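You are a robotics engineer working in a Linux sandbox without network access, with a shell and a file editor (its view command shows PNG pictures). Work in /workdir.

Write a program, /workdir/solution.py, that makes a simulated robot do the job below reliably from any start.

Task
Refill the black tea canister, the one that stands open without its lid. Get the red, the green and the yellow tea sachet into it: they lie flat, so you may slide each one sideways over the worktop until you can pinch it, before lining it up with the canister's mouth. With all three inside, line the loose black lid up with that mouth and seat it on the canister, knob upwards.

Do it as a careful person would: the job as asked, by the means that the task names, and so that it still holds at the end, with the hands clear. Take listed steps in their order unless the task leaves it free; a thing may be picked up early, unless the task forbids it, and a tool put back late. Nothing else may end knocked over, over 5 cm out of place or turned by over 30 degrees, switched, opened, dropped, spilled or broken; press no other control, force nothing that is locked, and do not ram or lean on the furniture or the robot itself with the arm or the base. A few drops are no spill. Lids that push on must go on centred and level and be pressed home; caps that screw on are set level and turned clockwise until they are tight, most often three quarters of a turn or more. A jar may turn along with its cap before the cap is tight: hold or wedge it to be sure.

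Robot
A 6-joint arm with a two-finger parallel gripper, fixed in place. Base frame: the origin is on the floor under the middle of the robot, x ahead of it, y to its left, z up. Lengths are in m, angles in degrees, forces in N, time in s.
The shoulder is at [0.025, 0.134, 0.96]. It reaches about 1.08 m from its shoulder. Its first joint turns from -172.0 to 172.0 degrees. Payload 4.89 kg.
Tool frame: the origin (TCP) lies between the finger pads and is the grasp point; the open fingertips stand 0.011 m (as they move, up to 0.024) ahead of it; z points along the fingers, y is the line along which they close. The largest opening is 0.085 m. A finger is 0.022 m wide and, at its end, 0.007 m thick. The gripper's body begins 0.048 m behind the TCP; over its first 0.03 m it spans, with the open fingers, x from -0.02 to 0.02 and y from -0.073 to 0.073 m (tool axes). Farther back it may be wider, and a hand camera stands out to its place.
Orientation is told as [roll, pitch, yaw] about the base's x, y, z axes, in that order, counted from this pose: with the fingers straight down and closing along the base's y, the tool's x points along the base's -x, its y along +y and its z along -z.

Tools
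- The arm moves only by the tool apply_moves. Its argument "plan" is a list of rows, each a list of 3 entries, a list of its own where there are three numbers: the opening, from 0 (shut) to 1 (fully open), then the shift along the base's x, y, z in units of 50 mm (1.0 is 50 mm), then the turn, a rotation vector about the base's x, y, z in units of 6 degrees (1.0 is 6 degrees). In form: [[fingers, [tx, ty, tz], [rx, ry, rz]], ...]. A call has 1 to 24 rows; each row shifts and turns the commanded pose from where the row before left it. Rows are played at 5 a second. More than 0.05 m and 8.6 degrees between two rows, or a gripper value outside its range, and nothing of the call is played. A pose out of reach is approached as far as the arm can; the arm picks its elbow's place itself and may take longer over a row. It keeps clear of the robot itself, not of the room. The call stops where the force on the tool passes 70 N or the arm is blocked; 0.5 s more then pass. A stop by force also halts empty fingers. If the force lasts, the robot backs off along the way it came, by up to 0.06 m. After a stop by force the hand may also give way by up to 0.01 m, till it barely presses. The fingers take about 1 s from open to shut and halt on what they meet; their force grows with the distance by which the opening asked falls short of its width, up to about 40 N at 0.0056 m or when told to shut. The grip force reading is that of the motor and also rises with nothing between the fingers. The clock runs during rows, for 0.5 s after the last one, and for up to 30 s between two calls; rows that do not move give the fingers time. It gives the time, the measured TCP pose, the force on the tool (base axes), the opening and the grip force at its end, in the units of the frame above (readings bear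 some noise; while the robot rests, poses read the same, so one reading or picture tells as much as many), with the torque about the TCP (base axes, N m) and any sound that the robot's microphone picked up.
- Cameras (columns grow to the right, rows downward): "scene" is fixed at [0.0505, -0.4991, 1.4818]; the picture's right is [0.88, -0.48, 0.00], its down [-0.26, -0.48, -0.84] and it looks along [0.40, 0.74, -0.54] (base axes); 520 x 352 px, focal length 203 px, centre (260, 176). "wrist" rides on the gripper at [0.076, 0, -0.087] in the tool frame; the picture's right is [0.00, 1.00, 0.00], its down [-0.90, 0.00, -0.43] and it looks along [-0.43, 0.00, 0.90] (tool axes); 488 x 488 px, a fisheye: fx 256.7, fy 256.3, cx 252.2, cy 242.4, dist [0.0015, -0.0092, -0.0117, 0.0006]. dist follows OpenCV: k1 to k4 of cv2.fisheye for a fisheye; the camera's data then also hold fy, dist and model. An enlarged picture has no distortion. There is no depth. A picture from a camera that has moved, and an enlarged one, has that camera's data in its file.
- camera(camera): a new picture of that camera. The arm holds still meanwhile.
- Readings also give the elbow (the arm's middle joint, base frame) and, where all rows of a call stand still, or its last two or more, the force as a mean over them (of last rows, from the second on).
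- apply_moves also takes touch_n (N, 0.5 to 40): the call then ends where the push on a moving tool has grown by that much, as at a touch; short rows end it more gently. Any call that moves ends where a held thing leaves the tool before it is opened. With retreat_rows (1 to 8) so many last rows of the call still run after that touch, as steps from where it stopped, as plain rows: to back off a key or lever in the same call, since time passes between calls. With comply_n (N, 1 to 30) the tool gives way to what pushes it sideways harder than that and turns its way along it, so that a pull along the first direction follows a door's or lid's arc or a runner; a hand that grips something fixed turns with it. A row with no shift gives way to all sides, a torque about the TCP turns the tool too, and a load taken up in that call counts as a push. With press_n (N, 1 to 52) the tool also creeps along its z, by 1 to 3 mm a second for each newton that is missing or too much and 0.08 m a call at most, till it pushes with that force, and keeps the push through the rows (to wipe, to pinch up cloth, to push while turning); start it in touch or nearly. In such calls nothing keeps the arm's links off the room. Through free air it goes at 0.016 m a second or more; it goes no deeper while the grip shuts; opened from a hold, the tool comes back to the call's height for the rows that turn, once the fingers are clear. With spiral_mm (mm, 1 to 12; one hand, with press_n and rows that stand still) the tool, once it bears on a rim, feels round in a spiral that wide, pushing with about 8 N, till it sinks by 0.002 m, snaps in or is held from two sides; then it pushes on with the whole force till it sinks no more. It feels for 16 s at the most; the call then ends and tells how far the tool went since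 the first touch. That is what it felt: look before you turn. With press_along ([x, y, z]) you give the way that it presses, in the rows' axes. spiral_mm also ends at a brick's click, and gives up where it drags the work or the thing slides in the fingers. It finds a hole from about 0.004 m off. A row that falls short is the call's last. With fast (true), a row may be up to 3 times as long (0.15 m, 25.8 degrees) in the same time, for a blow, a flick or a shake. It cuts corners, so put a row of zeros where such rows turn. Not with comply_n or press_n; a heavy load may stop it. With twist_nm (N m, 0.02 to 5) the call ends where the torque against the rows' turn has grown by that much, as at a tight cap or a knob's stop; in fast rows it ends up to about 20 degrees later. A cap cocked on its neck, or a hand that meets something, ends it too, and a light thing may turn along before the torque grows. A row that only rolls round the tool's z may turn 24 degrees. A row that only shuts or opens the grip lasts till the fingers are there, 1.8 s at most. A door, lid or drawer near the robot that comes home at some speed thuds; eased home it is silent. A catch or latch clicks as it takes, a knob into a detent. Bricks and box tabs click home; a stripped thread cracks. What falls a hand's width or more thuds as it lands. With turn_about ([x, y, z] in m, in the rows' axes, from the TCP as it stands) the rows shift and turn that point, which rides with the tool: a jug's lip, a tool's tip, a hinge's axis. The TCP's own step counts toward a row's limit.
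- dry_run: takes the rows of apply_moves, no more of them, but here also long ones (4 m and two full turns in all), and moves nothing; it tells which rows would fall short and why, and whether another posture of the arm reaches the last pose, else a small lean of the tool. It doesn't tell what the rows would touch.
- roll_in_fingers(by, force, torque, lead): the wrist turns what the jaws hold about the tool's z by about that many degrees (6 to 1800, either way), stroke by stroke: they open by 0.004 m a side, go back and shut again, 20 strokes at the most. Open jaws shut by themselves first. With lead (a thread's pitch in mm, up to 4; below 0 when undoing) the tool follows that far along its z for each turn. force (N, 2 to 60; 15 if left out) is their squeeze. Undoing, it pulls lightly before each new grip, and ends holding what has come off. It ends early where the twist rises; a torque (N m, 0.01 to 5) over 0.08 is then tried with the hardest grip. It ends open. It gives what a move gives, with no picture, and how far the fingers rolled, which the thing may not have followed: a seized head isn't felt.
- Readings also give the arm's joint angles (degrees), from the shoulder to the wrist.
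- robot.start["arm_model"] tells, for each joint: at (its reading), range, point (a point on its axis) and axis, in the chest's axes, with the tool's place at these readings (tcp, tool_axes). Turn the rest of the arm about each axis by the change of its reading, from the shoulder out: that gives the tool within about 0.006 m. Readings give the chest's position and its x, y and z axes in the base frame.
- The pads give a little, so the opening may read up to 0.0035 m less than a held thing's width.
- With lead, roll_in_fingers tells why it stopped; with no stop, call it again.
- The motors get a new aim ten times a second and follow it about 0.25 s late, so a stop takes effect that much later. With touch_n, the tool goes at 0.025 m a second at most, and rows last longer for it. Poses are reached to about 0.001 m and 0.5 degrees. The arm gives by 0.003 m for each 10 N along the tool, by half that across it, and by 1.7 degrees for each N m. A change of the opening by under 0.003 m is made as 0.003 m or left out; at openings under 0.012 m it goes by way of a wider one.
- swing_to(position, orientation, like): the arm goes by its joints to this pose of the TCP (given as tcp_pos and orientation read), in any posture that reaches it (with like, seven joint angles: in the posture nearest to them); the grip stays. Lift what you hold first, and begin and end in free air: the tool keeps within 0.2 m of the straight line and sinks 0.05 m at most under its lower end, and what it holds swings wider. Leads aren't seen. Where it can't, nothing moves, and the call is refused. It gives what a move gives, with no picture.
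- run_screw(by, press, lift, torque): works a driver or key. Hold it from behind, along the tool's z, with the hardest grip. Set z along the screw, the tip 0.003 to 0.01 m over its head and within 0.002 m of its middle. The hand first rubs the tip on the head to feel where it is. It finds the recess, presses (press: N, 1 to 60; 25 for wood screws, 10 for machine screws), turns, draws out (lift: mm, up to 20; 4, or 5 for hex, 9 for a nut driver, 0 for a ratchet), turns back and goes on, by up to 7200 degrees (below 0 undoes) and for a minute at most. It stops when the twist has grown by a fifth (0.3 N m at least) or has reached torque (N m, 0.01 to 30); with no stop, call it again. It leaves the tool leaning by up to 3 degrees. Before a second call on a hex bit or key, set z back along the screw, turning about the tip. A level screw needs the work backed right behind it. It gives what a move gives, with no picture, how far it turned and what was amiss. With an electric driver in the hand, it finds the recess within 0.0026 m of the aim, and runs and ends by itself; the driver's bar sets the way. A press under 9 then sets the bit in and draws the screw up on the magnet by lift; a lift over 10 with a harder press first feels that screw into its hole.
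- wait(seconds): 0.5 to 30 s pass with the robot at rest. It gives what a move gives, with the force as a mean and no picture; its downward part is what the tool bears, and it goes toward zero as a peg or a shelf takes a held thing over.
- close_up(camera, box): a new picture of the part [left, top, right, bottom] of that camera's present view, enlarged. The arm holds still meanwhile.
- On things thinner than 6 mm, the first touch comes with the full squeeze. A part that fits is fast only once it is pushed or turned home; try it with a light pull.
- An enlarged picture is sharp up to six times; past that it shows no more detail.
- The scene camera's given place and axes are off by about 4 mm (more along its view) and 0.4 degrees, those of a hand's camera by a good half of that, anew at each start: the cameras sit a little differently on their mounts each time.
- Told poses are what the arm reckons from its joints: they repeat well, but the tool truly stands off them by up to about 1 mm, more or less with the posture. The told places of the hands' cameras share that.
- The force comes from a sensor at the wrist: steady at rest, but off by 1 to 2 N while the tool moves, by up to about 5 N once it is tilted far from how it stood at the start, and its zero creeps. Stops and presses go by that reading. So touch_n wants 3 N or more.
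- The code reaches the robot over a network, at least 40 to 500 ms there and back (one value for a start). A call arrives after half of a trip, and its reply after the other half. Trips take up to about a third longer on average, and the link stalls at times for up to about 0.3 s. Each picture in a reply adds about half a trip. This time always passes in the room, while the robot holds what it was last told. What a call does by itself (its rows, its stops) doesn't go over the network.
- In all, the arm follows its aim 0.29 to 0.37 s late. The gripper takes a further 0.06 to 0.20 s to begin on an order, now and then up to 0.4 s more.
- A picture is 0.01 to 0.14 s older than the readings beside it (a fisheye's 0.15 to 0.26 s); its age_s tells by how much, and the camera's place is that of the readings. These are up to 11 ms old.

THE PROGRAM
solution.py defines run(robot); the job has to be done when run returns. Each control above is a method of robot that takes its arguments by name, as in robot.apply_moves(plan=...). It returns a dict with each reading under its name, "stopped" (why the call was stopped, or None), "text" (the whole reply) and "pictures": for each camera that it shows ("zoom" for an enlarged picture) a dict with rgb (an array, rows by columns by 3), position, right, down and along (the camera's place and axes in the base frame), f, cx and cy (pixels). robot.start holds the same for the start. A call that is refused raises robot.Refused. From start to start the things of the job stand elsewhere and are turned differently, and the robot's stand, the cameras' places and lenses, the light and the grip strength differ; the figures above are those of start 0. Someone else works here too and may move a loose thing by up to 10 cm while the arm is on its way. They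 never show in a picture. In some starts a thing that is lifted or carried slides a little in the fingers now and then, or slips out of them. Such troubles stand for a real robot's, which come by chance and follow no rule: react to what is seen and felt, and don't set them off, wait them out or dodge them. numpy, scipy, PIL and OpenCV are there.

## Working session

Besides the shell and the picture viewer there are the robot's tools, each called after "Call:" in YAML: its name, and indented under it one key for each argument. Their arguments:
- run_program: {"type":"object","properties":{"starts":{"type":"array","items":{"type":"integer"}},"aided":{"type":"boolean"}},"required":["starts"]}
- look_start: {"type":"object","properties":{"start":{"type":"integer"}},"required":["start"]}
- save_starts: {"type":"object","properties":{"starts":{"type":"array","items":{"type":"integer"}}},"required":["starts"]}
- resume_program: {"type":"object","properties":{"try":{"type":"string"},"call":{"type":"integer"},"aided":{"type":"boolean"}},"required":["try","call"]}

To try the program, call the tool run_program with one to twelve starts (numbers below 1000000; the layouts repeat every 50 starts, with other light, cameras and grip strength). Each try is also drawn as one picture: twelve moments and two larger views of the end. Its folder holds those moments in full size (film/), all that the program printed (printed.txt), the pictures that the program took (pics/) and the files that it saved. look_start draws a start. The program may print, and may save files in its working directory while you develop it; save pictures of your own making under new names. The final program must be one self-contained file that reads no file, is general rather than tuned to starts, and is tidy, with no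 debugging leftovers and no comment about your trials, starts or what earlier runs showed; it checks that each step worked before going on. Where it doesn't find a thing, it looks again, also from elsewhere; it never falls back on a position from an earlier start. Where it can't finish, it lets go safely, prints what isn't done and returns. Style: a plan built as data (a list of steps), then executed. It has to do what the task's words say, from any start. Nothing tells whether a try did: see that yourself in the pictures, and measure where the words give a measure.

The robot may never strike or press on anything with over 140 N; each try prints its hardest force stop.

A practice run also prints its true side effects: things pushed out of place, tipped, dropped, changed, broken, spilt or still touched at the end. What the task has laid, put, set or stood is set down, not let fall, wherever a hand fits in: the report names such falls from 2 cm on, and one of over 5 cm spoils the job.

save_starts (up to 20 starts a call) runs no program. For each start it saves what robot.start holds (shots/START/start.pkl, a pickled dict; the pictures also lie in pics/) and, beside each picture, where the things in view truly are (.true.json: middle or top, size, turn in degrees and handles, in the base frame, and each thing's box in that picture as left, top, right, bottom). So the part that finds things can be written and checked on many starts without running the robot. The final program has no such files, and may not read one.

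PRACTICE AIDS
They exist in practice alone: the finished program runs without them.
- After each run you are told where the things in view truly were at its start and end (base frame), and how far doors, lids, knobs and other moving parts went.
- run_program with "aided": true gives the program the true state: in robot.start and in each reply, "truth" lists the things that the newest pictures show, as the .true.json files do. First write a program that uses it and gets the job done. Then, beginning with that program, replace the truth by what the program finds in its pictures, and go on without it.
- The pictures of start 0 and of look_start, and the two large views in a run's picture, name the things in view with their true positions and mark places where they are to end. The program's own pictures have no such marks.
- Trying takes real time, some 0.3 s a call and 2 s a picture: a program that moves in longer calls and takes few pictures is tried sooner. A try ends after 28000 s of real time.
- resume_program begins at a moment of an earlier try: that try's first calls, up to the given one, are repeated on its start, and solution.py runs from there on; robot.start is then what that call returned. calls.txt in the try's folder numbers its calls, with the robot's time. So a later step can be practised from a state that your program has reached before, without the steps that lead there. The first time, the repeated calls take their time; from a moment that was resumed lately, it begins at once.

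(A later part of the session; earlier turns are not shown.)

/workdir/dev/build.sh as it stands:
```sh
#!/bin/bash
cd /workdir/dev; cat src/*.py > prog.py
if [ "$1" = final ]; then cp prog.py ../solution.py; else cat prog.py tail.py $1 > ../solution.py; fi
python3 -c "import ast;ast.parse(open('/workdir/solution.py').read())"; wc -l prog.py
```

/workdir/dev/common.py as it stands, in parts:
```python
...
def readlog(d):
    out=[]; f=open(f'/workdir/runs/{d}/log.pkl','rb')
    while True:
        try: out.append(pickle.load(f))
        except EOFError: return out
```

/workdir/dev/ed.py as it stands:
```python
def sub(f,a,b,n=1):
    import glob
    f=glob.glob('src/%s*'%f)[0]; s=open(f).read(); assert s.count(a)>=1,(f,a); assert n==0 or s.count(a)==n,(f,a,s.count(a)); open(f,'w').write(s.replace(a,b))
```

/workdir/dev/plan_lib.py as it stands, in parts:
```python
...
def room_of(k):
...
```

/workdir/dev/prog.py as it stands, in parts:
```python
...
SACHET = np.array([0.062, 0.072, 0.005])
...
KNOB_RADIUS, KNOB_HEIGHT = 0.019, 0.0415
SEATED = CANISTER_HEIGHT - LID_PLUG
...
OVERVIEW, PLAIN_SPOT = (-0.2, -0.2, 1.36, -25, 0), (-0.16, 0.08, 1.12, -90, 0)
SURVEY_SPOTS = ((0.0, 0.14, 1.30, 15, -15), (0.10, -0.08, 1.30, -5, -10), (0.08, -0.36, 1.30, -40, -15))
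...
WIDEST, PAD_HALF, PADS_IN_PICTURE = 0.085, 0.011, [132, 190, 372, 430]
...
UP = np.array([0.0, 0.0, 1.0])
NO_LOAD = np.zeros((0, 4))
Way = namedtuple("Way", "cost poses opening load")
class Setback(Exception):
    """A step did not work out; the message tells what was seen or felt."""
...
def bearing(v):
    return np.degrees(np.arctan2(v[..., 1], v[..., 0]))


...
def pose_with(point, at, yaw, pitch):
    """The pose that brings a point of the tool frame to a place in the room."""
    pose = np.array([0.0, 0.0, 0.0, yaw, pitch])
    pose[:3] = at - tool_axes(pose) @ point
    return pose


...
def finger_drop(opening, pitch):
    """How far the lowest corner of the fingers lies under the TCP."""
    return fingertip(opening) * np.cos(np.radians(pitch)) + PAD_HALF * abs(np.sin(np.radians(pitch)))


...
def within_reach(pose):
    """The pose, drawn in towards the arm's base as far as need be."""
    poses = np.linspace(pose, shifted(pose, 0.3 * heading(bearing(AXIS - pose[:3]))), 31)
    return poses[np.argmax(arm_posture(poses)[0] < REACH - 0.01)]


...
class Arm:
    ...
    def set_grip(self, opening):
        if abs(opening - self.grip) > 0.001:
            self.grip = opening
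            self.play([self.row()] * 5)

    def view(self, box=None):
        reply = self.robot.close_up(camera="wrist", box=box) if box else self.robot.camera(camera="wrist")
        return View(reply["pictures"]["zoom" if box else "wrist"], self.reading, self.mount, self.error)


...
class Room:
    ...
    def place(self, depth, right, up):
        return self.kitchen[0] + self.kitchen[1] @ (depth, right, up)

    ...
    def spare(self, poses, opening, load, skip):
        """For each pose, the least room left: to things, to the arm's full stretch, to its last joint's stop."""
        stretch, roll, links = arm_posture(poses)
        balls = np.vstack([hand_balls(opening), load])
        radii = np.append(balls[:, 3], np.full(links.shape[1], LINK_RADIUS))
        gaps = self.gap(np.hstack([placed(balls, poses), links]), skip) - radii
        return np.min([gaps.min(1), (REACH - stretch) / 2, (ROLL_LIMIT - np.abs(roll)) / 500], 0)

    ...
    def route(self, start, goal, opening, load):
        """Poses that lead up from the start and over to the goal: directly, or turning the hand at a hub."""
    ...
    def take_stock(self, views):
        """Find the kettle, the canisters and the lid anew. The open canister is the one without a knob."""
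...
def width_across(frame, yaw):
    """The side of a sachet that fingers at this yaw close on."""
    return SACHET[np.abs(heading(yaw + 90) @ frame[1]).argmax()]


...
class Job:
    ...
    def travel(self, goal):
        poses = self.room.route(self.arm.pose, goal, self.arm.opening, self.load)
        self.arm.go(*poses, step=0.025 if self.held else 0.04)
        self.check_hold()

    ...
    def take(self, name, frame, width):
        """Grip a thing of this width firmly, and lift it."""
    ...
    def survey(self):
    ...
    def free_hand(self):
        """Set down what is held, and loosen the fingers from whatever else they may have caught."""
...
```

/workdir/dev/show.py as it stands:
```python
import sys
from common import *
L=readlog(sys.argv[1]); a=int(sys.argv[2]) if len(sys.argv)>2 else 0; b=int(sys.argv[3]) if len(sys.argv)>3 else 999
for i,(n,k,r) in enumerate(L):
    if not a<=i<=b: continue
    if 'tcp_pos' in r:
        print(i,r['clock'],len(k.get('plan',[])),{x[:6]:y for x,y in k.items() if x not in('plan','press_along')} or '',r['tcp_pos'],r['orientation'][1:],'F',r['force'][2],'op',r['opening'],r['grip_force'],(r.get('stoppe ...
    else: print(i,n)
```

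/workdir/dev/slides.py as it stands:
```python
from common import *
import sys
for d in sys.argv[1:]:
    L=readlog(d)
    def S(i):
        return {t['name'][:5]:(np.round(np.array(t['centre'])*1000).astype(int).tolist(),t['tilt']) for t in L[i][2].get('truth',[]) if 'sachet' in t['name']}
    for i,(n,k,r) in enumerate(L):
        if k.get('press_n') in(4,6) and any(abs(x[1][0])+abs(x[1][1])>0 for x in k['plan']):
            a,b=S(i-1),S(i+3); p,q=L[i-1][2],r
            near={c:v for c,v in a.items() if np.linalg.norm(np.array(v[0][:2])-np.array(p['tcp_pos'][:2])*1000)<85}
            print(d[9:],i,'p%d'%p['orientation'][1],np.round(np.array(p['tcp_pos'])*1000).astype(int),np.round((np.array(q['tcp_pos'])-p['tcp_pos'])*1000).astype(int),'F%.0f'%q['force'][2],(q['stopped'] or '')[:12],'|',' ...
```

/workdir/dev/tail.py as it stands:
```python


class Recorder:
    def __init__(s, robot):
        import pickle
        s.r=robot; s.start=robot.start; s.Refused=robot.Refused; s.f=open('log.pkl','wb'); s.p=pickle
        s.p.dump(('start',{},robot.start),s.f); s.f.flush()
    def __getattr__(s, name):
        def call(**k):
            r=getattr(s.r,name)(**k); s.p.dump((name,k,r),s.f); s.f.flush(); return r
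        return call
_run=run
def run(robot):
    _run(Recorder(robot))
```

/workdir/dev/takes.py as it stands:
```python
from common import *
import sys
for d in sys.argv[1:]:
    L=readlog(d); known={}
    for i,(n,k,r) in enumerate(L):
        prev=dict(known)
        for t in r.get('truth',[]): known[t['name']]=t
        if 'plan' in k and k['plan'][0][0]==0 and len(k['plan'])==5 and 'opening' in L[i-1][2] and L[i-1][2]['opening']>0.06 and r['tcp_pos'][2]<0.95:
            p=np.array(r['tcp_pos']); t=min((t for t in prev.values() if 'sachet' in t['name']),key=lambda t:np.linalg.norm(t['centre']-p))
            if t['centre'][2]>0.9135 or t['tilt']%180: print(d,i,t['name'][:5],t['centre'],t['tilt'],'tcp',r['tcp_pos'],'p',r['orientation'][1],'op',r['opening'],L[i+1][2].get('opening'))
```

Call:
run_program:
  starts: [26,5,8,14,1,12]
  aided: true

```text
start 26: the program ran to its end; ended at 279 s after 113 calls; force stops 0; side effects: none; picture: runs/027_start26/film.png
truly, at the start (base frame, m): black tea sachet middle [0.617, 0.315, 0.912], turned -53.0 degrees; tea canister middle [0.799, 0.502, 0.982], turned -45.0 degrees; green tea sachet middle [0.699, 0.223, 0.912], turned -101.0 degrees; camomile sachet middle [0.81, 0.328, 0.912], turned 32.0 degrees; tea canister lid middle [0.942, 0.281, 0.934], turned 178.0 degrees
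truly, at the end (base frame, m): tea canister middle [0.797, 0.498, 0.982], turned -47.0 degrees; tea canister lid middle [0.796, 0.498, 1.071], turned -167.0 degrees; sugar canister lid middle [1.025, 0.46, 1.071], turned -45.0 degrees; sugar canister middle [1.025, 0.46, 0.982], turned -45.0 degrees; coffee canister lid middle [1.138, 0.361, 1.071], turned -45.0 degrees; kettle switch middle [0.973, 0.077, 0.948], turned to 0.0 degrees (shut 0.0, open 14.0); kettle lid middle [1.078, 0.045, 1.125], turned to -0.0 degrees (shut 0.0, open 82.0)
truly, parts that move: dishwasher program dial turns from 0 (shut) to 240 (open) degrees: -0 at the start, -0 to -0 on the way, -0 at the end; kettle lid turns from 0 (shut) to 82 (open) degrees: -0 at the start, -0 to -0 on the way, -0 at the end; kettle switch turns from 0 (shut) to 14 (open) degrees: 0 at the start, 0 to 0 on the way, 0 at the end; dishwasher power button slides from 0 (shut) to 2 (open) mm: -0 at the start, -0 to -0 on the way, -0 at the end
Done: the worktop is surveyed.
Done: the red sachet is in the canister.
Done: the green sachet is in the canister.
Done: the yellow sachet is in the canister.
Done: the lid is seated.
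Done: the hand is clear.

start 5: the program ran to its end; ended at 545 s after 163 calls; force stops 0; side effects: none; picture: runs/027_start5/film.png
truly, at the start (base frame, m): black tea sachet middle [0.517, 0.392, 0.912], turned 165.0 degrees; tea canister middle [0.683, 0.52, 0.982], turned 44.0 degrees; green tea sachet middle [0.682, 0.29, 0.912], turned 128.0 degrees; camomile sachet middle [0.734, 0.366, 0.912], turned 140.0 degrees; tea canister lid middle [0.881, 0.233, 0.934], turned 46.0 degrees
truly, at the end (base frame, m): tea canister middle [0.683, 0.52, 0.982], turned 44.0 degrees; camomile sachet middle [0.66, 0.473, 1.057], turned 140.0 degrees; tea canister lid middle [0.881, 0.233, 0.934], turned 46.0 degrees; sugar canister lid middle [0.955, 0.46, 1.071], turned -45.0 degrees; sugar canister middle [0.955, 0.46, 0.982], turned -45.0 degrees; coffee canister lid middle [1.068, 0.361, 1.071], turned -45.0 degrees; kettle switch middle [0.902, 0.077, 0.948], turned to 0.0 degrees (shut 0.0, open 14.0); kettle lid middle [1.008, 0.045, 1.125], turned to -0.0 degrees (shut 0.0, open 82.0)
truly, parts that move: dishwasher program dial turns from 0 (shut) to 240 (open) degrees: -0 at the start, -0 to -0 on the way, -0 at the end; kettle switch turns from 0 (shut) to 14 (open) degrees: 0 at the start, 0 to 0 on the way, 0 at the end; kettle lid turns from 0 (shut) to 82 (open) degrees: -0 at the start, -0 to -0 on the way, -0 at the end
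Done: the worktop is surveyed.
Setback: the red sachet is no longer where it was.
Done: the red sachet is in the canister.
Done: the green sachet is in the canister.
Setback: the yellow sachet has slipped from the fingers.
Setback: there is no room to reach the yellow sachet.
Setback: there is no room to reach the yellow sachet.
Setback: there is no room to reach the yellow sachet.
Setback: there is no room to reach the yellow sachet.
Setback: there is no room to reach the yellow sachet.
Setback: there is no room to reach the yellow sachet.
Setback: the yellow sachet is no longer where it was.
Setback: the yellow sachet is no longer where it was.
Setback: there is no room to reach the yellow sachet.
NOT DONE: the yellow sachet is in the canister.
NOT DONE: the lid is seated.
Done: the hand is clear.

start 8: the program ran to its end; ended at 607 s after 235 calls; force stops 0; side effects: none; picture: runs/027_start8/film.png
truly, at the start (base frame, m): black tea sachet middle [0.575, 0.431, 0.912], turned -150.0 degrees; tea canister middle [0.679, 0.536, 0.982], turned 47.0 degrees; green tea sachet middle [0.65, 0.241, 0.912], turned -11.0 degrees; camomile sachet middle [0.794, 0.253, 0.912], turned -45.0 degrees; tea canister lid middle [0.749, 0.153, 0.934], turned 139.0 degrees
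truly, at the end (base frame, m): tea canister middle [0.677, 0.534, 0.982], turned 47.0 degrees; tea canister lid middle [0.677, 0.533, 1.071], turned 139.0 degrees; sugar canister lid middle [0.99, 0.495, 1.071], turned -45.0 degrees; sugar canister middle [0.99, 0.495, 0.982], turned -45.0 degrees; coffee canister lid middle [1.103, 0.396, 1.071], turned -45.0 degrees; kettle switch middle [0.938, 0.113, 0.948], turned to 0.0 degrees (shut 0.0, open 14.0); kettle lid middle [1.043, 0.081, 1.125], turned to -0.0 degrees (shut 0.0, open 82.0)
truly, parts that move: dishwasher program dial turns from 0 (shut) to 240 (open) degrees: -0 at the start, -0 to -0 on the way, -0 at the end; kettle switch turns from 0 (shut) to 14 (open) degrees: 0 at the start, 0 to 0 on the way, 0 at the end; kettle lid turns from 0 (shut) to 82 (open) degrees: -0 at the start, -0 to -0 on the way, -0 at the end; right sink cupboard door turns from 0 (shut) to 95 (open) degrees: 0 at the start, 0 to 0 on the way, 0 at the end; dishwasher power button slides from 0 (shut) to 2 (open) mm: -0 at the start, -0 to -0 on the way, -0 at the end
Done: the worktop is surveyed.
Setback: a move ended early: stopped in row 17: the held thing left the tool; the commanded pose is now the measured one.
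Setback: the red sachet has slipped from the fingers.
Done: the red sachet is in the canister.
Setback: the green sachet has slipped from the fingers.
Setback: the green sachet has slipped from the fingers.
Setback: a finger came down on something beside the green sachet.
Done: the green sachet is in the canister.
Setback: the yellow sachet has slipped from the fingers.
Done: the yellow sachet is in the canister.
Done: the lid is seated.
Done: the hand is clear.

start 14: the program ran to its end; ended at 768 s after 280 calls; force stops 0; side effects: none; picture: runs/027_start14/film.png
truly, at the start (base frame, m): black tea sachet middle [0.57, 0.453, 0.912], turned 40.0 degrees; tea canister middle [0.634, 0.572, 0.982], turned 36.0 degrees; green tea sachet middle [0.695, 0.441, 0.912], turned -28.0 degrees; camomile sachet middle [0.776, 0.342, 0.912], turned -45.0 degrees; tea canister lid middle [0.863, 0.241, 0.934], turned -7.0 degrees
truly, at the end (base frame, m): tea canister middle [0.635, 0.57, 0.982], turned 35.0 degrees; tea canister lid middle [0.633, 0.57, 1.071], turned 22.0 degrees; sugar canister lid middle [0.99, 0.566, 1.071], turned -45.0 degrees; sugar canister middle [0.99, 0.566, 0.982], turned -45.0 degrees; kettle switch middle [0.938, 0.184, 0.948], turned to 0.0 degrees (shut 0.0, open 14.0); coffee canister lid middle [1.103, 0.467, 1.071], turned -45.0 degrees; kettle lid middle [1.043, 0.152, 1.125], turned to -0.0 degrees (shut 0.0, open 82.0)
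truly, parts that move: dishwasher program dial turns from 0 (shut) to 240 (open) degrees: -0 at the start, -0 to -0 on the way, -0 at the end; kettle lid turns from 0 (shut) to 82 (open) degrees: -0 at the start, -0 to -0 on the way, -0 at the end; kettle switch turns from 0 (shut) to 14 (open) degrees: 0 at the start, 0 to 0 on the way, 0 at the end; dishwasher power button slides from 0 (shut) to 2 (open) mm: -0 at the start, -0 to -0 on the way, -0 at the end; right sink cupboard door turns from 0 (shut) to 95 (open) degrees: 0 at the start, 0 to 0 on the way, 0 at the end
Done: the worktop is surveyed.
Setback: the red sachet has slipped from the fingers.
Done: the red sachet is in the canister.
Setback: the green sachet has slipped from the fingers.
Setback: the green sachet has slipped from the fingers.
Setback: the green sachet is no longer where it was.
Setback: a finger came down on something beside the green sachet.
Setback: a finger came down on something beside the green sachet.
Done: the green sachet is in the canister.
Setback: the yellow sachet has slipped from the fingers.
Done: the yellow sachet is in the canister.
Done: the lid is seated.
Done: the hand is clear.

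start 1: the program ran to its end; ended at 324 s after 127 calls; force stops 0; side effects: none; picture: runs/027_start1/film.png
truly, at the start (base frame, m): black tea sachet middle [0.471, 0.505, 0.912], turned -45.0 degrees; tea canister middle [0.694, 0.502, 0.982], turned 11.0 degrees; green tea sachet middle [0.551, 0.387, 0.912], turned 67.0 degrees; camomile sachet middle [0.809, 0.406, 0.912], turned -133.0 degrees; tea canister lid middle [0.897, 0.293, 0.934], turned -83.0 degrees
truly, at the end (base frame, m): tea canister middle [0.696, 0.5, 0.982], turned 9.0 degrees; tea canister lid middle [0.695, 0.499, 1.071], turned -38.0 degrees; sugar canister lid middle [0.99, 0.566, 1.071], turned -45.0 degrees; sugar canister middle [0.99, 0.566, 0.982], turned -45.0 degrees; coffee canister lid middle [1.103, 0.467, 1.071], turned -45.0 degrees; kettle switch middle [0.938, 0.183, 0.948], turned to 0.0 degrees (shut 0.0, open 14.0); kettle lid middle [1.043, 0.151, 1.125], turned to -0.0 degrees (shut 0.0, open 82.0)
truly, parts that move: dishwasher program dial turns from 0 (shut) to 240 (open) degrees: -0 at the start, -0 to -0 on the way, -0 at the end; kettle lid turns from 0 (shut) to 82 (open) degrees: -0 at the start, -0 to -0 on the way, -0 at the end; kettle switch turns from 0 (shut) to 14 (open) degrees: 0 at the start, 0 to 0 on the way, 0 at the end; right sink cupboard door turns from 0 (shut) to 95 (open) degrees: 0 at the start, 0 to 0 on the way, 0 at the end; dishwasher power button slides from 0 (shut) to 2 (open) mm: -0 at the start, -0 to -0 on the way, -0 at the end
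Done: the worktop is surveyed.
Done: the red sachet is in the canister.
Done: the green sachet is in the canister.
Setback: the yellow sachet has slipped from the fingers.
Done: the yellow sachet is in the canister.
Done: the lid is seated.
Done: the hand is clear.

start 12: the program ran to its end; ended at 1004 s after 336 calls; force stops 0; side effects: none; picture: runs/027_start12/film.png
truly, at the start (base frame, m): black tea sachet middle [0.535, 0.359, 0.912], turned -145.0 degrees; tea canister middle [0.709, 0.554, 0.982], turned -45.0 degrees; green tea sachet middle [0.444, 0.456, 0.912], turned -125.0 degrees; camomile sachet middle [0.664, 0.299, 0.912], turned 37.0 degrees; tea canister lid middle [0.709, 0.127, 0.934], turned -153.0 degrees
truly, at the end (base frame, m): tea canister middle [0.709, 0.551, 0.982], turned -46.0 degrees; tea canister lid middle [0.708, 0.55, 1.071], turned 161.0 degrees; sugar canister lid middle [0.919, 0.495, 1.071], turned -45.0 degrees; sugar canister middle [0.919, 0.495, 0.982], turned -45.0 degrees; coffee canister lid middle [1.032, 0.396, 1.071], turned -45.0 degrees; kettle switch middle [0.867, 0.113, 0.948], turned to 0.0 degrees (shut 0.0, open 14.0); kettle lid middle [0.972, 0.081, 1.125], turned to -0.0 degrees (shut 0.0, open 82.0)
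truly, parts that move: dishwasher program dial turns from 0 (shut) to 240 (open) degrees: -0 at the start, -0 to -0 on the way, -0 at the end; kettle lid turns from 0 (shut) to 82 (open) degrees: -0 at the start, -0 to -0 on the way, -0 at the end; kettle switch turns from 0 (shut) to 14 (open) degrees: 0 at the start, 0 to 0 on the way, 0 at the end; dishwasher power button slides from 0 (shut) to 2 (open) mm: -0 at the start, -0 to -0 on the way, -0 at the end; right sink cupboard door turns from 0 (shut) to 95 (open) degrees: 0 at the start, 0 to 0 on the way, 0 at the end
Done: the worktop is surveyed.
Setback: the red sachet has slipped from the fingers.
Setback: the red sachet has slipped from the fingers.
Setback: a finger came down on something beside the red sachet.
Setback: the fingers missed the red sachet: they stand 0.0621 m apart.
Setback: there is no room to reach the red sachet.
Setback: there is no room to reach the red sachet.
Setback: there is no room to reach the red sachet.
Done: the red sachet is in the canister.
Setback: the green sachet has slipped from the fingers.
Setback: a finger came down on something beside the green sachet.
Setback: the green sachet has slipped from the fingers.
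Done: the green sachet is in the canister.
Done: the yellow sachet is in the canister.
Done: the lid is seated.
Done: the hand is clear.
```

```bash
cd /workdir/dev; python3 takes.py 027_start{8,14,12} | cut -c4-120; python3 - <<'E'
from common import *
for d,nm,mx in (('027_start5','black tea sachet',40),('027_start12','black tea sachet',200)):
  L=readlog(d); last=None
  for i,(n,k,r) in enumerate(L[:mx]):
    for t in r.get('truth',[]):
        if t['name']==nm and n=='camera':
            s=(t['centre'],t['tilt'])
            if s!=last: print(d,i,s,np.round(r['pictures']['wrist']['position'],2)); last=s
E
python3 slides.py 027_start{8,14,12}; python3 show.py 027_start5 10 18 | cut -c1-100
```

```text
_start8 62 black [0.663, 0.141, 0.921] 17 tcp [0.6619, 0.1409, 0.9282] p -12.0 op 0.072 0.072
_start8 105 green [0.807, 0.285, 0.917] 0 tcp [0.8066, 0.2853, 0.931] p 12.1 op 0.0619 0.0619
_start14 41 black [0.793, 0.324, 0.917] 0 tcp [0.7944, 0.3211, 0.9333] p 0.0 op 0.0621 0.0621
_start14 84 green [0.792, 0.331, 0.917] 0 tcp [0.7942, 0.3297, 0.932] p -11.8 op 0.072 0.072
_start14 191 green [0.763, 0.303, 0.917] 6 tcp [0.7745, 0.2966, 0.9296] p -23.8 op 0.072 0.072
_start12 42 black [0.629, 0.32, 0.917] 8 tcp [0.6217, 0.3304, 0.9313] p 11.9 op 0.0621 0.0621
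_start12 84 black [0.68, 0.194, 0.924] 19 tcp [0.68, 0.1943, 0.9285] p 0.1 op 0.0621 0.0729
_start12 234 green [0.679, 0.304, 0.917] 0 tcp [0.6853, 0.3134, 0.9302] p -0.1 op 0.072 0.072
_start12 265 green [0.632, 0.159, 0.924] 19 tcp [0.6298, 0.1598, 0.9291] p 0.0 op 0.0628 0.0628
027_start5 2 ([0.517, 0.392, 0.912], 0) [0.32 0.14 1.36]
027_start5 15 ([0.582, 0.32, 0.912], 0) [0.54 0.47 1.04]
027_start5 37 ([0.611, 0.454, 1.104], 10) [0.65 0.49 1.22]
027_start5 39 ([0.684, 0.521, 1.081], 10) [0.73 0.56 1.2 ]
027_start12 2 ([0.535, 0.359, 0.912], 0) [0.28 0.18 1.36]
027_start12 29 ([0.629, 0.32, 0.917], 8) [0.67 0.08 1.3 ]
027_start12 53 ([0.68, 0.194, 0.925], 20) [0.67 0.08 1.3 ]
027_start12 62 ([0.68, 0.194, 0.924], 19) [0.74 0.24 1.04]
027_start12 91 ([0.68, 0.195, 0.924], 19) [0.67 0.08 1.3 ]
027_start12 111 ([0.686, 0.202, 0.923], 17) [0.78 0.29 1.21]
027_start12 164 ([0.727, 0.225, 0.912], 0) [0.79 0.26 1.21]
027_start12 178 ([0.618, 0.57, 1.101], 20) [0.66 0.56 1.23]
027_start12 180 ([0.71, 0.554, 1.087], 20) [0.75 0.54 1.21]
027_start12 185 ([0.71, 0.552, 0.916], 0) [0.71 0.55 1.22]
14 159 p15 [818 304 955] [-60   0 -10] F5  | green[800,304,926]t11>[-37,-1,-9] camom[778,342,912]t0>[-33,-2,0]
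12 106 p0 [685 203 950] [ 30  51 -16] F6  | black[680,195,924]t18>[6,7,-1]
12 160 p0 [672 194 950] [52 30 -9] F-0  | black[686,202,923]t18>[41,23,-11]
10 camera
11 30.9 20  [0.5159, 0.3902, 1.1195] [0.0, -104.4] F -0.1 op 0.0853 0.0 
12 camera
13 33.8 5  [0.5159, 0.3902, 1.1195] [0.0, -104.7] F -0.1 op 0.0751 0.1 
14 41.6 7 {'touch_': 6} [0.5169, 0.3941, 0.9537] [0.0, -104.7] F 0.5 op 0.0751 0.1 
15 camera
16 43.9 6  [0.5171, 0.3942, 0.9844] [0.0, -104.7] F -0.3 op 0.0751 0.0 
17 45.9 6  [0.5173, 0.3943, 1.1197] [0.2, -104.7] F -0.2 op 0.0751 0.2 
18 47.9 5  [0.5174, 0.3943, 1.1197] [0.2, -104.7] F -0.3 op 0.0853 0.0 
```

```bash
cd /workdir/dev; python3 - <<'E'
from ed import sub
sub('60','''    def take(self, name, frame, width):
        """Grip a thing of this width firmly, and lift it."""
        self.arm.set_grip(0.0)
        if not width - 0.0025 < self.arm.opening < width + 0.003:''','''    def take(self, name, frame, widths):
        """Grip a thing firmly across one of its widths, and lift it."""
        self.arm.set_grip(0.0)
        if not any(-0.0025 < self.arm.opening - width < 0.003 for width in widths):''')
sub('60','self.take(colour, frame, width)','self.take(colour, frame, SACHET[:2])')
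sub('60','(foot, np.eye(3)), 2 * KNOB_RADIUS)','(foot, np.eye(3)), [2 * KNOB_RADIUS])')
sub('60','''        width = width_across(frame, grip[3])
        self.arm.set_grip(way.opening)''','''        self.arm.set_grip(way.opening)''')
sub('60','swing = finger_drop(width, grip[4])','swing = finger_drop(width_across(frame, grip[3]), grip[4])')
sub('60','''    def view_from(self, depth, right, up, yaw, pitch, box=None):
        yaw += bearing(self.room.kitchen[1][:, 0])
        self.travel(within_reach(pose_with(self.arm.mount[0], self.room.place(depth, right, up), yaw, pitch)))
        return self.arm.view(box)
''','''    def bring_camera(self, depth, right, up, yaw, pitch):
        yaw += bearing(self.room.kitchen[1][:, 0])
        self.travel(within_reach(pose_with(self.arm.mount[0], self.room.place(depth, right, up), yaw, pitch)))

    def view_from(self, spot, box=None):
        self.bring_camera(*spot)
        return self.arm.view(box)
''')
sub('60','self.view_from(*OVERVIEW)','self.view_from(OVERVIEW)')
sub('60','self.view_from(*PLAIN_SPOT, box=PADS_IN_PICTURE)','self.view_from(PLAIN_SPOT, PADS_IN_PICTURE)')
sub('60','''    def survey(self):
        views = [self.view_from(*spot) for spot in SURVEY_SPOTS]
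        self.room.take_stock(views)
''','''    def survey(self):
        """Find all things anew; while the open canister or the lid is not seen, look from other places."""
        for aside in (0.0, -0.07, 0.07):
            views = [self.view_from(np.add(spot, (-abs(aside), aside, 0, 0, 0))) for spot in SURVEY_SPOTS]
            if self.room.take_stock(views):
                break
        if "canister" not in self.room.feet:
            raise Setback("no open canister is seen")
''')
sub('60','view = self.view_from(*spot)','view = self.view_from(spot)')
sub('60','''        self.arm.set_grip(WIDEST)
        self.view_from(*SURVEY_SPOTS[1])''','''        self.free_hand()
        self.bring_camera(*SURVEY_SPOTS[1])''')
sub('50','''        """Find the kettle, the canisters and the lid anew. The open canister is the one without a knob."""''','''        """Find the black things anew; the result tells whether the open canister and its lid are among them.

        The open canister is the one without a knob or, once it is known, the one near its last place.
        """''')
sub('50','''            raise Setback("no open canister is seen")
''','''            return False
''')
sub('50','''            self.feet["lid"] = self.feet["canister"] + SEATED * UP
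''','''            self.feet["lid"] = self.feet["canister"] + SEATED * UP
        return "lid" in self.feet
''')
E
./build.sh; awk 'length>120{print FILENAME": "FNR": "length}' src/*.py; python3 -m pyflakes prog.py 2>&1 | head; python3 - <<'E'
import re,collections
s=open('prog.py').read()
names=set(re.findall(r'^\s*(?:def|class) (\w+)',s,re.M))|set(re.findall(r'\b[A-Z][A-Z_]{2,}\b',s))
print([n for n in names if len(re.findall(r'\b'+n+r'\b',s))<2])
E
cat > t24.py <<'E'
exec(open('plan_lib.py').read())
worst={}
for k in range(35):
    r,arm,c=room_of(k); here=None
    for aside in (0,-0.07,0.07):
        for j,spot in enumerate(SURVEY_SPOTS):
            d,t,u,yaw,p=np.add(spot,(-abs(aside),aside,0,0,0)); g=within_reach(pose_with(arm.mount[0],r.place(d,t,u),yaw+45,p))
            worst[aside,j]=min(worst.get((aside,j),99),round(spare(r,Way(0,[g,g],WIDEST,NO_LOAD),None)))
            if here is not None: r.route(here,g,WIDEST,NO_LOAD)
            here=g
print(worst)
E
python3 t24.py
```

```text
1265 prog.py
python3.13: No module named pyflakes
['BORDER_CONSTANT', 'DONE', 'INTER_LINEAR', 'NOT']
{(0, 0): 5, (0, 1): 5, (0, 2): 18, (-0.07, 0): 24, (-0.07, 1): 22, (-0.07, 2): 39, (0.07, 0): 5, (0.07, 1): 9, (0.07, 2): 48}
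```

```bash
cd /workdir; ls; cat dev/build.sh; wc -l dev/src/*; cat dev/src/10_head* dev/src/20_geom*
```

```text
dev
pics
runs
shots
solution.py
start0
#!/bin/bash
cd /workdir/dev; cat src/*.py > prog.py
if [ "$1" = final ]; then cp prog.py ../solution.py; else cat prog.py tail.py $1 > ../solution.py; fi
python3 -c "import ast;ast.parse(open('/workdir/solution.py').read())"; wc -l prog.py
   68 dev/src/10_head.py
  148 dev/src/20_geom.py
  300 dev/src/30_see.py
   79 dev/src/40_arm.py
  150 dev/src/50_room.py
  109 dev/src/55_ways.py
  375 dev/src/60_job.py
   36 dev/src/70_run.py
 1265 total
"""Refill the open tea canister with the three sachets and seat its lid.

A pose is [x, y, z, yaw, pitch] in metres and degrees: the fingers always close along a level
line. With a positive pitch the hand leans back so that its camera rides on top.
"""
from collections import namedtuple
from contextlib import suppress
from itertools import product

import cv2
import numpy as np
from scipy.optimize import least_squares
from scipy.spatial.transform import Rotation

# Sizes of the things (m).
SACHET = np.array([0.062, 0.072, 0.005])
BELLY, RIM, MOUTH, CANISTER_HEIGHT = 0.0685, 0.0586, 0.055, 0.145
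LID_RADIUS, LID_PLUG, LID_DOME, LID_HEIGHT = 0.06, 0.008, 0.021, 0.048
KNOB_RADIUS, KNOB_HEIGHT = 0.019, 0.0415
SEATED = CANISTER_HEIGHT - LID_PLUG
# The rings (radius, height) that make up a black thing's outline.
PROFILES = {"canister": ((BELLY, 0.015), (RIM, CANISTER_HEIGHT)),
            "closed": ((BELLY, 0.015), (LID_RADIUS, CANISTER_HEIGHT + 0.003)),
            "lid": ((LID_RADIUS, 0.0105),),
            "kettle": ((0.088, 0.02), (0.062, 0.21))}
# The cones (depth and right from the thing's foot, foot radius, top radius, height) that the arm keeps out of.
KEEP_OUT = {"canister": ((0, 0, 0.076, 0.063, 0.151),),
            "closed": ((0, 0, 0.08, 0.068, 0.165), (0, 0, 0.03, 0.03, 0.195)),
            "lid": ((0, 0, 0.063, 0.062, 0.023), (0, 0, 0.025, 0.025, 0.054)),
            "kettle": ((0, 0, 0.1, 0.078, 0.25), (-0.11, 0, 0.042, 0.042, 0.225), (-0.035, -0.085, 0.036, 0.036, 0.05))}

# Colours: hue, its spread and the least chroma; and the mix of red, green and blue that shows each best.
HUES = {"red": (350, 20, 0.05), "green": (115, 40, 0.05), "yellow": (44, 14, 0.16)}
TINTS = {"red": (1, -1, 0), "green": (-0.7, 1, -0.3), "yellow": (0.5, 0.5, -1)}
HUES_IN_SHADE = {"red": (-45, 16), "yellow": (16, 62), "green": (62, 165)}

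# The fitted kitchen. Boxes (low, high) are in (depth, right, up) from the worktop's inner corner.
TOP, EDGE_DROP = 0.91, 0.035
FITTINGS = (((0.595, -2.0, 0.0), (2.0, 2.0, 3.0)),  # wall
            ((0.275, -0.165, 1.345), (2.0, 2.0, 3.0)),  # wall cupboard
            ((0.070, -2.0, 0.0), (2.0, -0.338, TOP + 0.014)),  # sink
            ((0.30, -0.70, 0.0), (2.0, -0.50, 1.35)))  # tap
WORK_AREA = ((0.0, -0.45, 0.0), (0.58, 0.5, 3.0))
SAFE_GROUND = ((0.10, -0.24, 0.0), (0.58, 0.2, 3.0))  # what slips from the hand here stays on the worktop
# Places (depth, right, up, yaw, pitch) for the camera, and places (depth, right) to turn the hand at.
OVERVIEW, PLAIN_SPOT = (-0.2, -0.2, 1.36, -25, 0), (-0.16, 0.08, 1.12, -90, 0)
SURVEY_SPOTS = ((0.0, 0.14, 1.30, 15, -15), (0.10, -0.08, 1.30, -5, -10), (0.08, -0.36, 1.30, -40, -15))
SEARCH_SPOTS = ((0.28, -0.05, 1.25, -170, 30), (0.34, -0.30, 1.27, -150, 30), (0.16, 0.10, 1.27, -175, 35))
HUBS = tuple(product((0.17, 0.11, 0.05, -0.05), (-0.3, -0.21, -0.1, 0.03)))
# The approach to the canister's mouth: how far before it the hand stops to look, and by how much it tilts the thing.
Approach = namedtuple("Approach", "stops tilt")
FOR_SACHET, FOR_LID, PITCHES = Approach((0.09,), 0), Approach((0.17, 0.09), 7), (0, 10, 20, 30, 40, 50, 60)

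# The arm and the hand.
AXIS, SHOULDER_SIDE, UPPER_ARM, FOREARM = np.array([0.06, 0.0, 0.96]), 0.1335, 0.425, 0.392
WRIST, HAND_LENGTH, LINK_RADIUS, REACH, ROLL_LIMIT = 0.0997, 0.242, 0.05, 0.803, 169
WIDEST, PAD_HALF, PADS_IN_PICTURE = 0.085, 0.011, [132, 190, 372, 430]
TRAVEL, EASY_YAW = TOP + CANISTER_HEIGHT + 0.065, -110
UP = np.array([0.0, 0.0, 1.0])
NO_LOAD = np.zeros((0, 4))

Way = namedtuple("Way", "cost poses opening load")


class Setback(Exception):
    """A step did not work out; the message tells what was seen or felt."""


# ---------------------------------------------------------------- geometry of the arm

def heading(degrees):
    """Level unit vectors at these headings."""
    a = np.radians(degrees)
    return np.stack([np.cos(a), np.sin(a), np.zeros_like(a)], -1)


def unit(v):
    return v / np.linalg.norm(v, axis=-1, keepdims=True)


def bearing(v):
    return np.degrees(np.arctan2(v[..., 1], v[..., 0]))


def ramp(value, low, high):
    return np.clip((value - low) / (high - low), 0, 1)


def wrap(degrees, period=360.0):
    return (degrees + period / 2) % period - period / 2


def tool_axes(pose):
    """The tool's x, y and z as matrix columns, for one pose or many."""
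    ahead, pitch = heading(pose[..., 3]), np.radians(pose[..., 4:5])
    return np.stack([np.sin(pitch) * UP - np.cos(pitch) * ahead, heading(pose[..., 3] + 90),
                     -np.cos(pitch) * UP - np.sin(pitch) * ahead], -1)


def pose_with(point, at, yaw, pitch):
    """The pose that brings a point of the tool frame to a place in the room."""
    pose = np.array([0.0, 0.0, 0.0, yaw, pitch])
    pose[:3] = at - tool_axes(pose) @ point
    return pose


def shifted(pose, shift):
    return pose + np.append(shift, (0.0, 0.0))


def raised(pose, height, slant=0):
    """The pose lifted to at least this height: straight up or, with slant, back along the fingers."""
    rise = max(height - pose[2], 0)
    return shifted(pose, rise * (UP + slant * np.tan(np.radians(pose[4])) * heading(pose[3])))


def near(a, b):
    return np.linalg.norm(a[:3] - b[:3]) < 0.012 and np.abs(a[3:] - b[3:]).max() < 8


def between(a, b, step, turn):
    """Poses from a to b, at most this step and this turn apart."""
    count = max(np.linalg.norm(b[:3] - a[:3]) / step, np.linalg.norm(b[3:] - a[3:]) / turn, 1)
    return np.linspace(a, b, int(np.ceil(count)) + 1)


def fingertip(opening):
    """How far the fingertips stand ahead of the TCP; they swing forward as they close."""
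    return np.sqrt(0.0572 ** 2 - (opening / 2 - 0.0055) ** 2) - 0.0327


def finger_drop(opening, pitch):
    """How far the lowest corner of the fingers lies under the TCP."""
    return fingertip(opening) * np.cos(np.radians(pitch)) + PAD_HALF * abs(np.sin(np.radians(pitch)))


def fingers_on(point, opening, yaw, pitch):
    """The pose whose fingers stand on a level surface, their lowest part about this point."""
    pose = pose_with((-0.008 * np.clip(pitch / 20, -1, 1), 0, fingertip(opening) - 0.002), point, yaw, pitch)
    pose[2] = point[2] + finger_drop(opening, pitch)
    return pose


def finger_balls(opening, side):
    """Balls (x, y, z, radius) in the tool frame that cover one finger and its links."""
    face, tip = opening / 2, fingertip(opening)
    balls = []
    for back, thick, half, radius in ((0.002, 0.0075, 0.011, 0.002), (0.009, 0.008, 0.011, 0.003),
                                      (0.018, 0.009, 0.011, 0.004), (0.028, 0.0135, 0.0125, 0.005),
                                      (0.037, 0.019, 0.0135, 0.005), (0.045, 0.027, 0.0135, 0.005),
                                      (0.052, 0.031, 0.0135, 0.006)):
        balls += [(x * (half - radius), face + thick - radius, tip - back, radius) for x in (-1, 0, 1)]
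    for share in (0.0, 0.35, 0.7, 1.0):
        outer = np.array([face + 0.0255, tip - 0.051]) * (1 - share) + share * np.array([0.061, -0.088])
        inner = np.array([face + 0.0075, tip - 0.0445]) * (1 - share) + share * np.array([0.0132, -0.0775])
        balls += [(0.0, *outer, 0.008), (0.0135, *inner, 0.006), (-0.0135, *inner, 0.006)]
    return np.array(balls) * (1, side, 1, 1)


def hand_balls(opening):
    """Balls that cover the fingers, the gripper's body, its camera and the box on its back."""
    body = [(0, 0, -0.125, 0.041), (0, 0, -0.165, 0.044), (0, 0, -0.205, 0.046), (0, 0, -0.242, 0.05),
            (0, 0, -0.268, 0.048), (0, 0.016, -0.092, 0.03), (0, -0.016, -0.092, 0.03),
            (0.083, 0, -0.102, 0.023), (0.055, 0, -0.114, 0.012)]
    body += [(-0.042, y, z, 0.015) for y in (-0.016, 0.016) for z in (-0.094, -0.114)]
    return np.vstack([finger_balls(opening, 1), finger_balls(opening, -1), body])


def arm_posture(poses):
    """For each pose: the stretch from shoulder to wrist, the last joint's angle, balls over the links."""
    axes = tool_axes(poses)
    along = axes[..., 2]
    centre = poses[:, :3] - HAND_LENGTH * along
    span = np.linalg.norm((centre - AXIS)[:, :2], axis=1)
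    swing = bearing(centre - AXIS) - np.degrees(np.arcsin(np.minimum(1, SHOULDER_SIDE / span)))
    out, side = heading(swing), heading(swing + 90)
    bend = unit(np.cross(along, side))
    wrist = centre - WRIST * bend
    far, high = ((wrist - AXIS) * out).sum(1), wrist[:, 2] - AXIS[2]
    stretch = np.hypot(far, high)
    rise = np.arctan2(high, far) + np.arccos(np.clip(
        (stretch ** 2 + UPPER_ARM ** 2 - FOREARM ** 2) / (2 * stretch * UPPER_ARM), -1, 1))
    elbow = AXIS + UPPER_ARM * (np.cos(rise)[:, None] * out + np.sin(rise)[:, None] * UP)
    closing = axes[..., 1]
    roll = np.degrees(np.arctan2((closing * bend).sum(1), (closing * np.cross(bend, along)).sum(1)))
    roll = swing - poses[:, 3] + wrap(roll - swing + poses[:, 3])
    knee = wrist - SHOULDER_SIDE * side
    links = [centre - 0.05 * bend, wrist, wrist - 0.03 * bend, wrist - 0.065 * side, knee, knee - 0.03 * side]
    links += [knee + share * (elbow - knee) for share in (0.15, 0.3, 0.5)]
    return stretch, roll, np.stack(links, 1)


def within_reach(pose):
    """The pose, drawn in towards the arm's base as far as need be."""
    poses = np.linspace(pose, shifted(pose, 0.3 * heading(bearing(AXIS - pose[:3]))), 31)
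    return poses[np.argmax(arm_posture(poses)[0] < REACH - 0.01)]


def box_gap(points, low, high):
    beyond = np.maximum(np.subtract(low, points), points - np.asarray(high))
    return np.linalg.norm(np.maximum(beyond, 0), axis=-1) + np.minimum(beyond.max(-1), 0)


def cone_gap(points, foot, wide, narrow, height, hollow=False):
    """Distance to an upright round thing that narrows from its foot to its top."""
    rise = points[..., 2] - foot[2]
    aside = np.hypot(points[..., 0] - foot[0], points[..., 1] - foot[1]) - np.interp(rise, (0, height), (wide, narrow))
    aside, above = np.abs(aside) if hollow else aside, rise - height
    return np.hypot(np.maximum(aside, 0), np.maximum(above, 0)) + np.minimum(np.maximum(aside, above), 0)


def placed(balls, poses):
    """The centres of balls of the tool frame in the room, for many poses."""
    return poses[:, None, :3] + balls[:, :3] @ tool_axes(poses).transpose(0, 2, 1)
```

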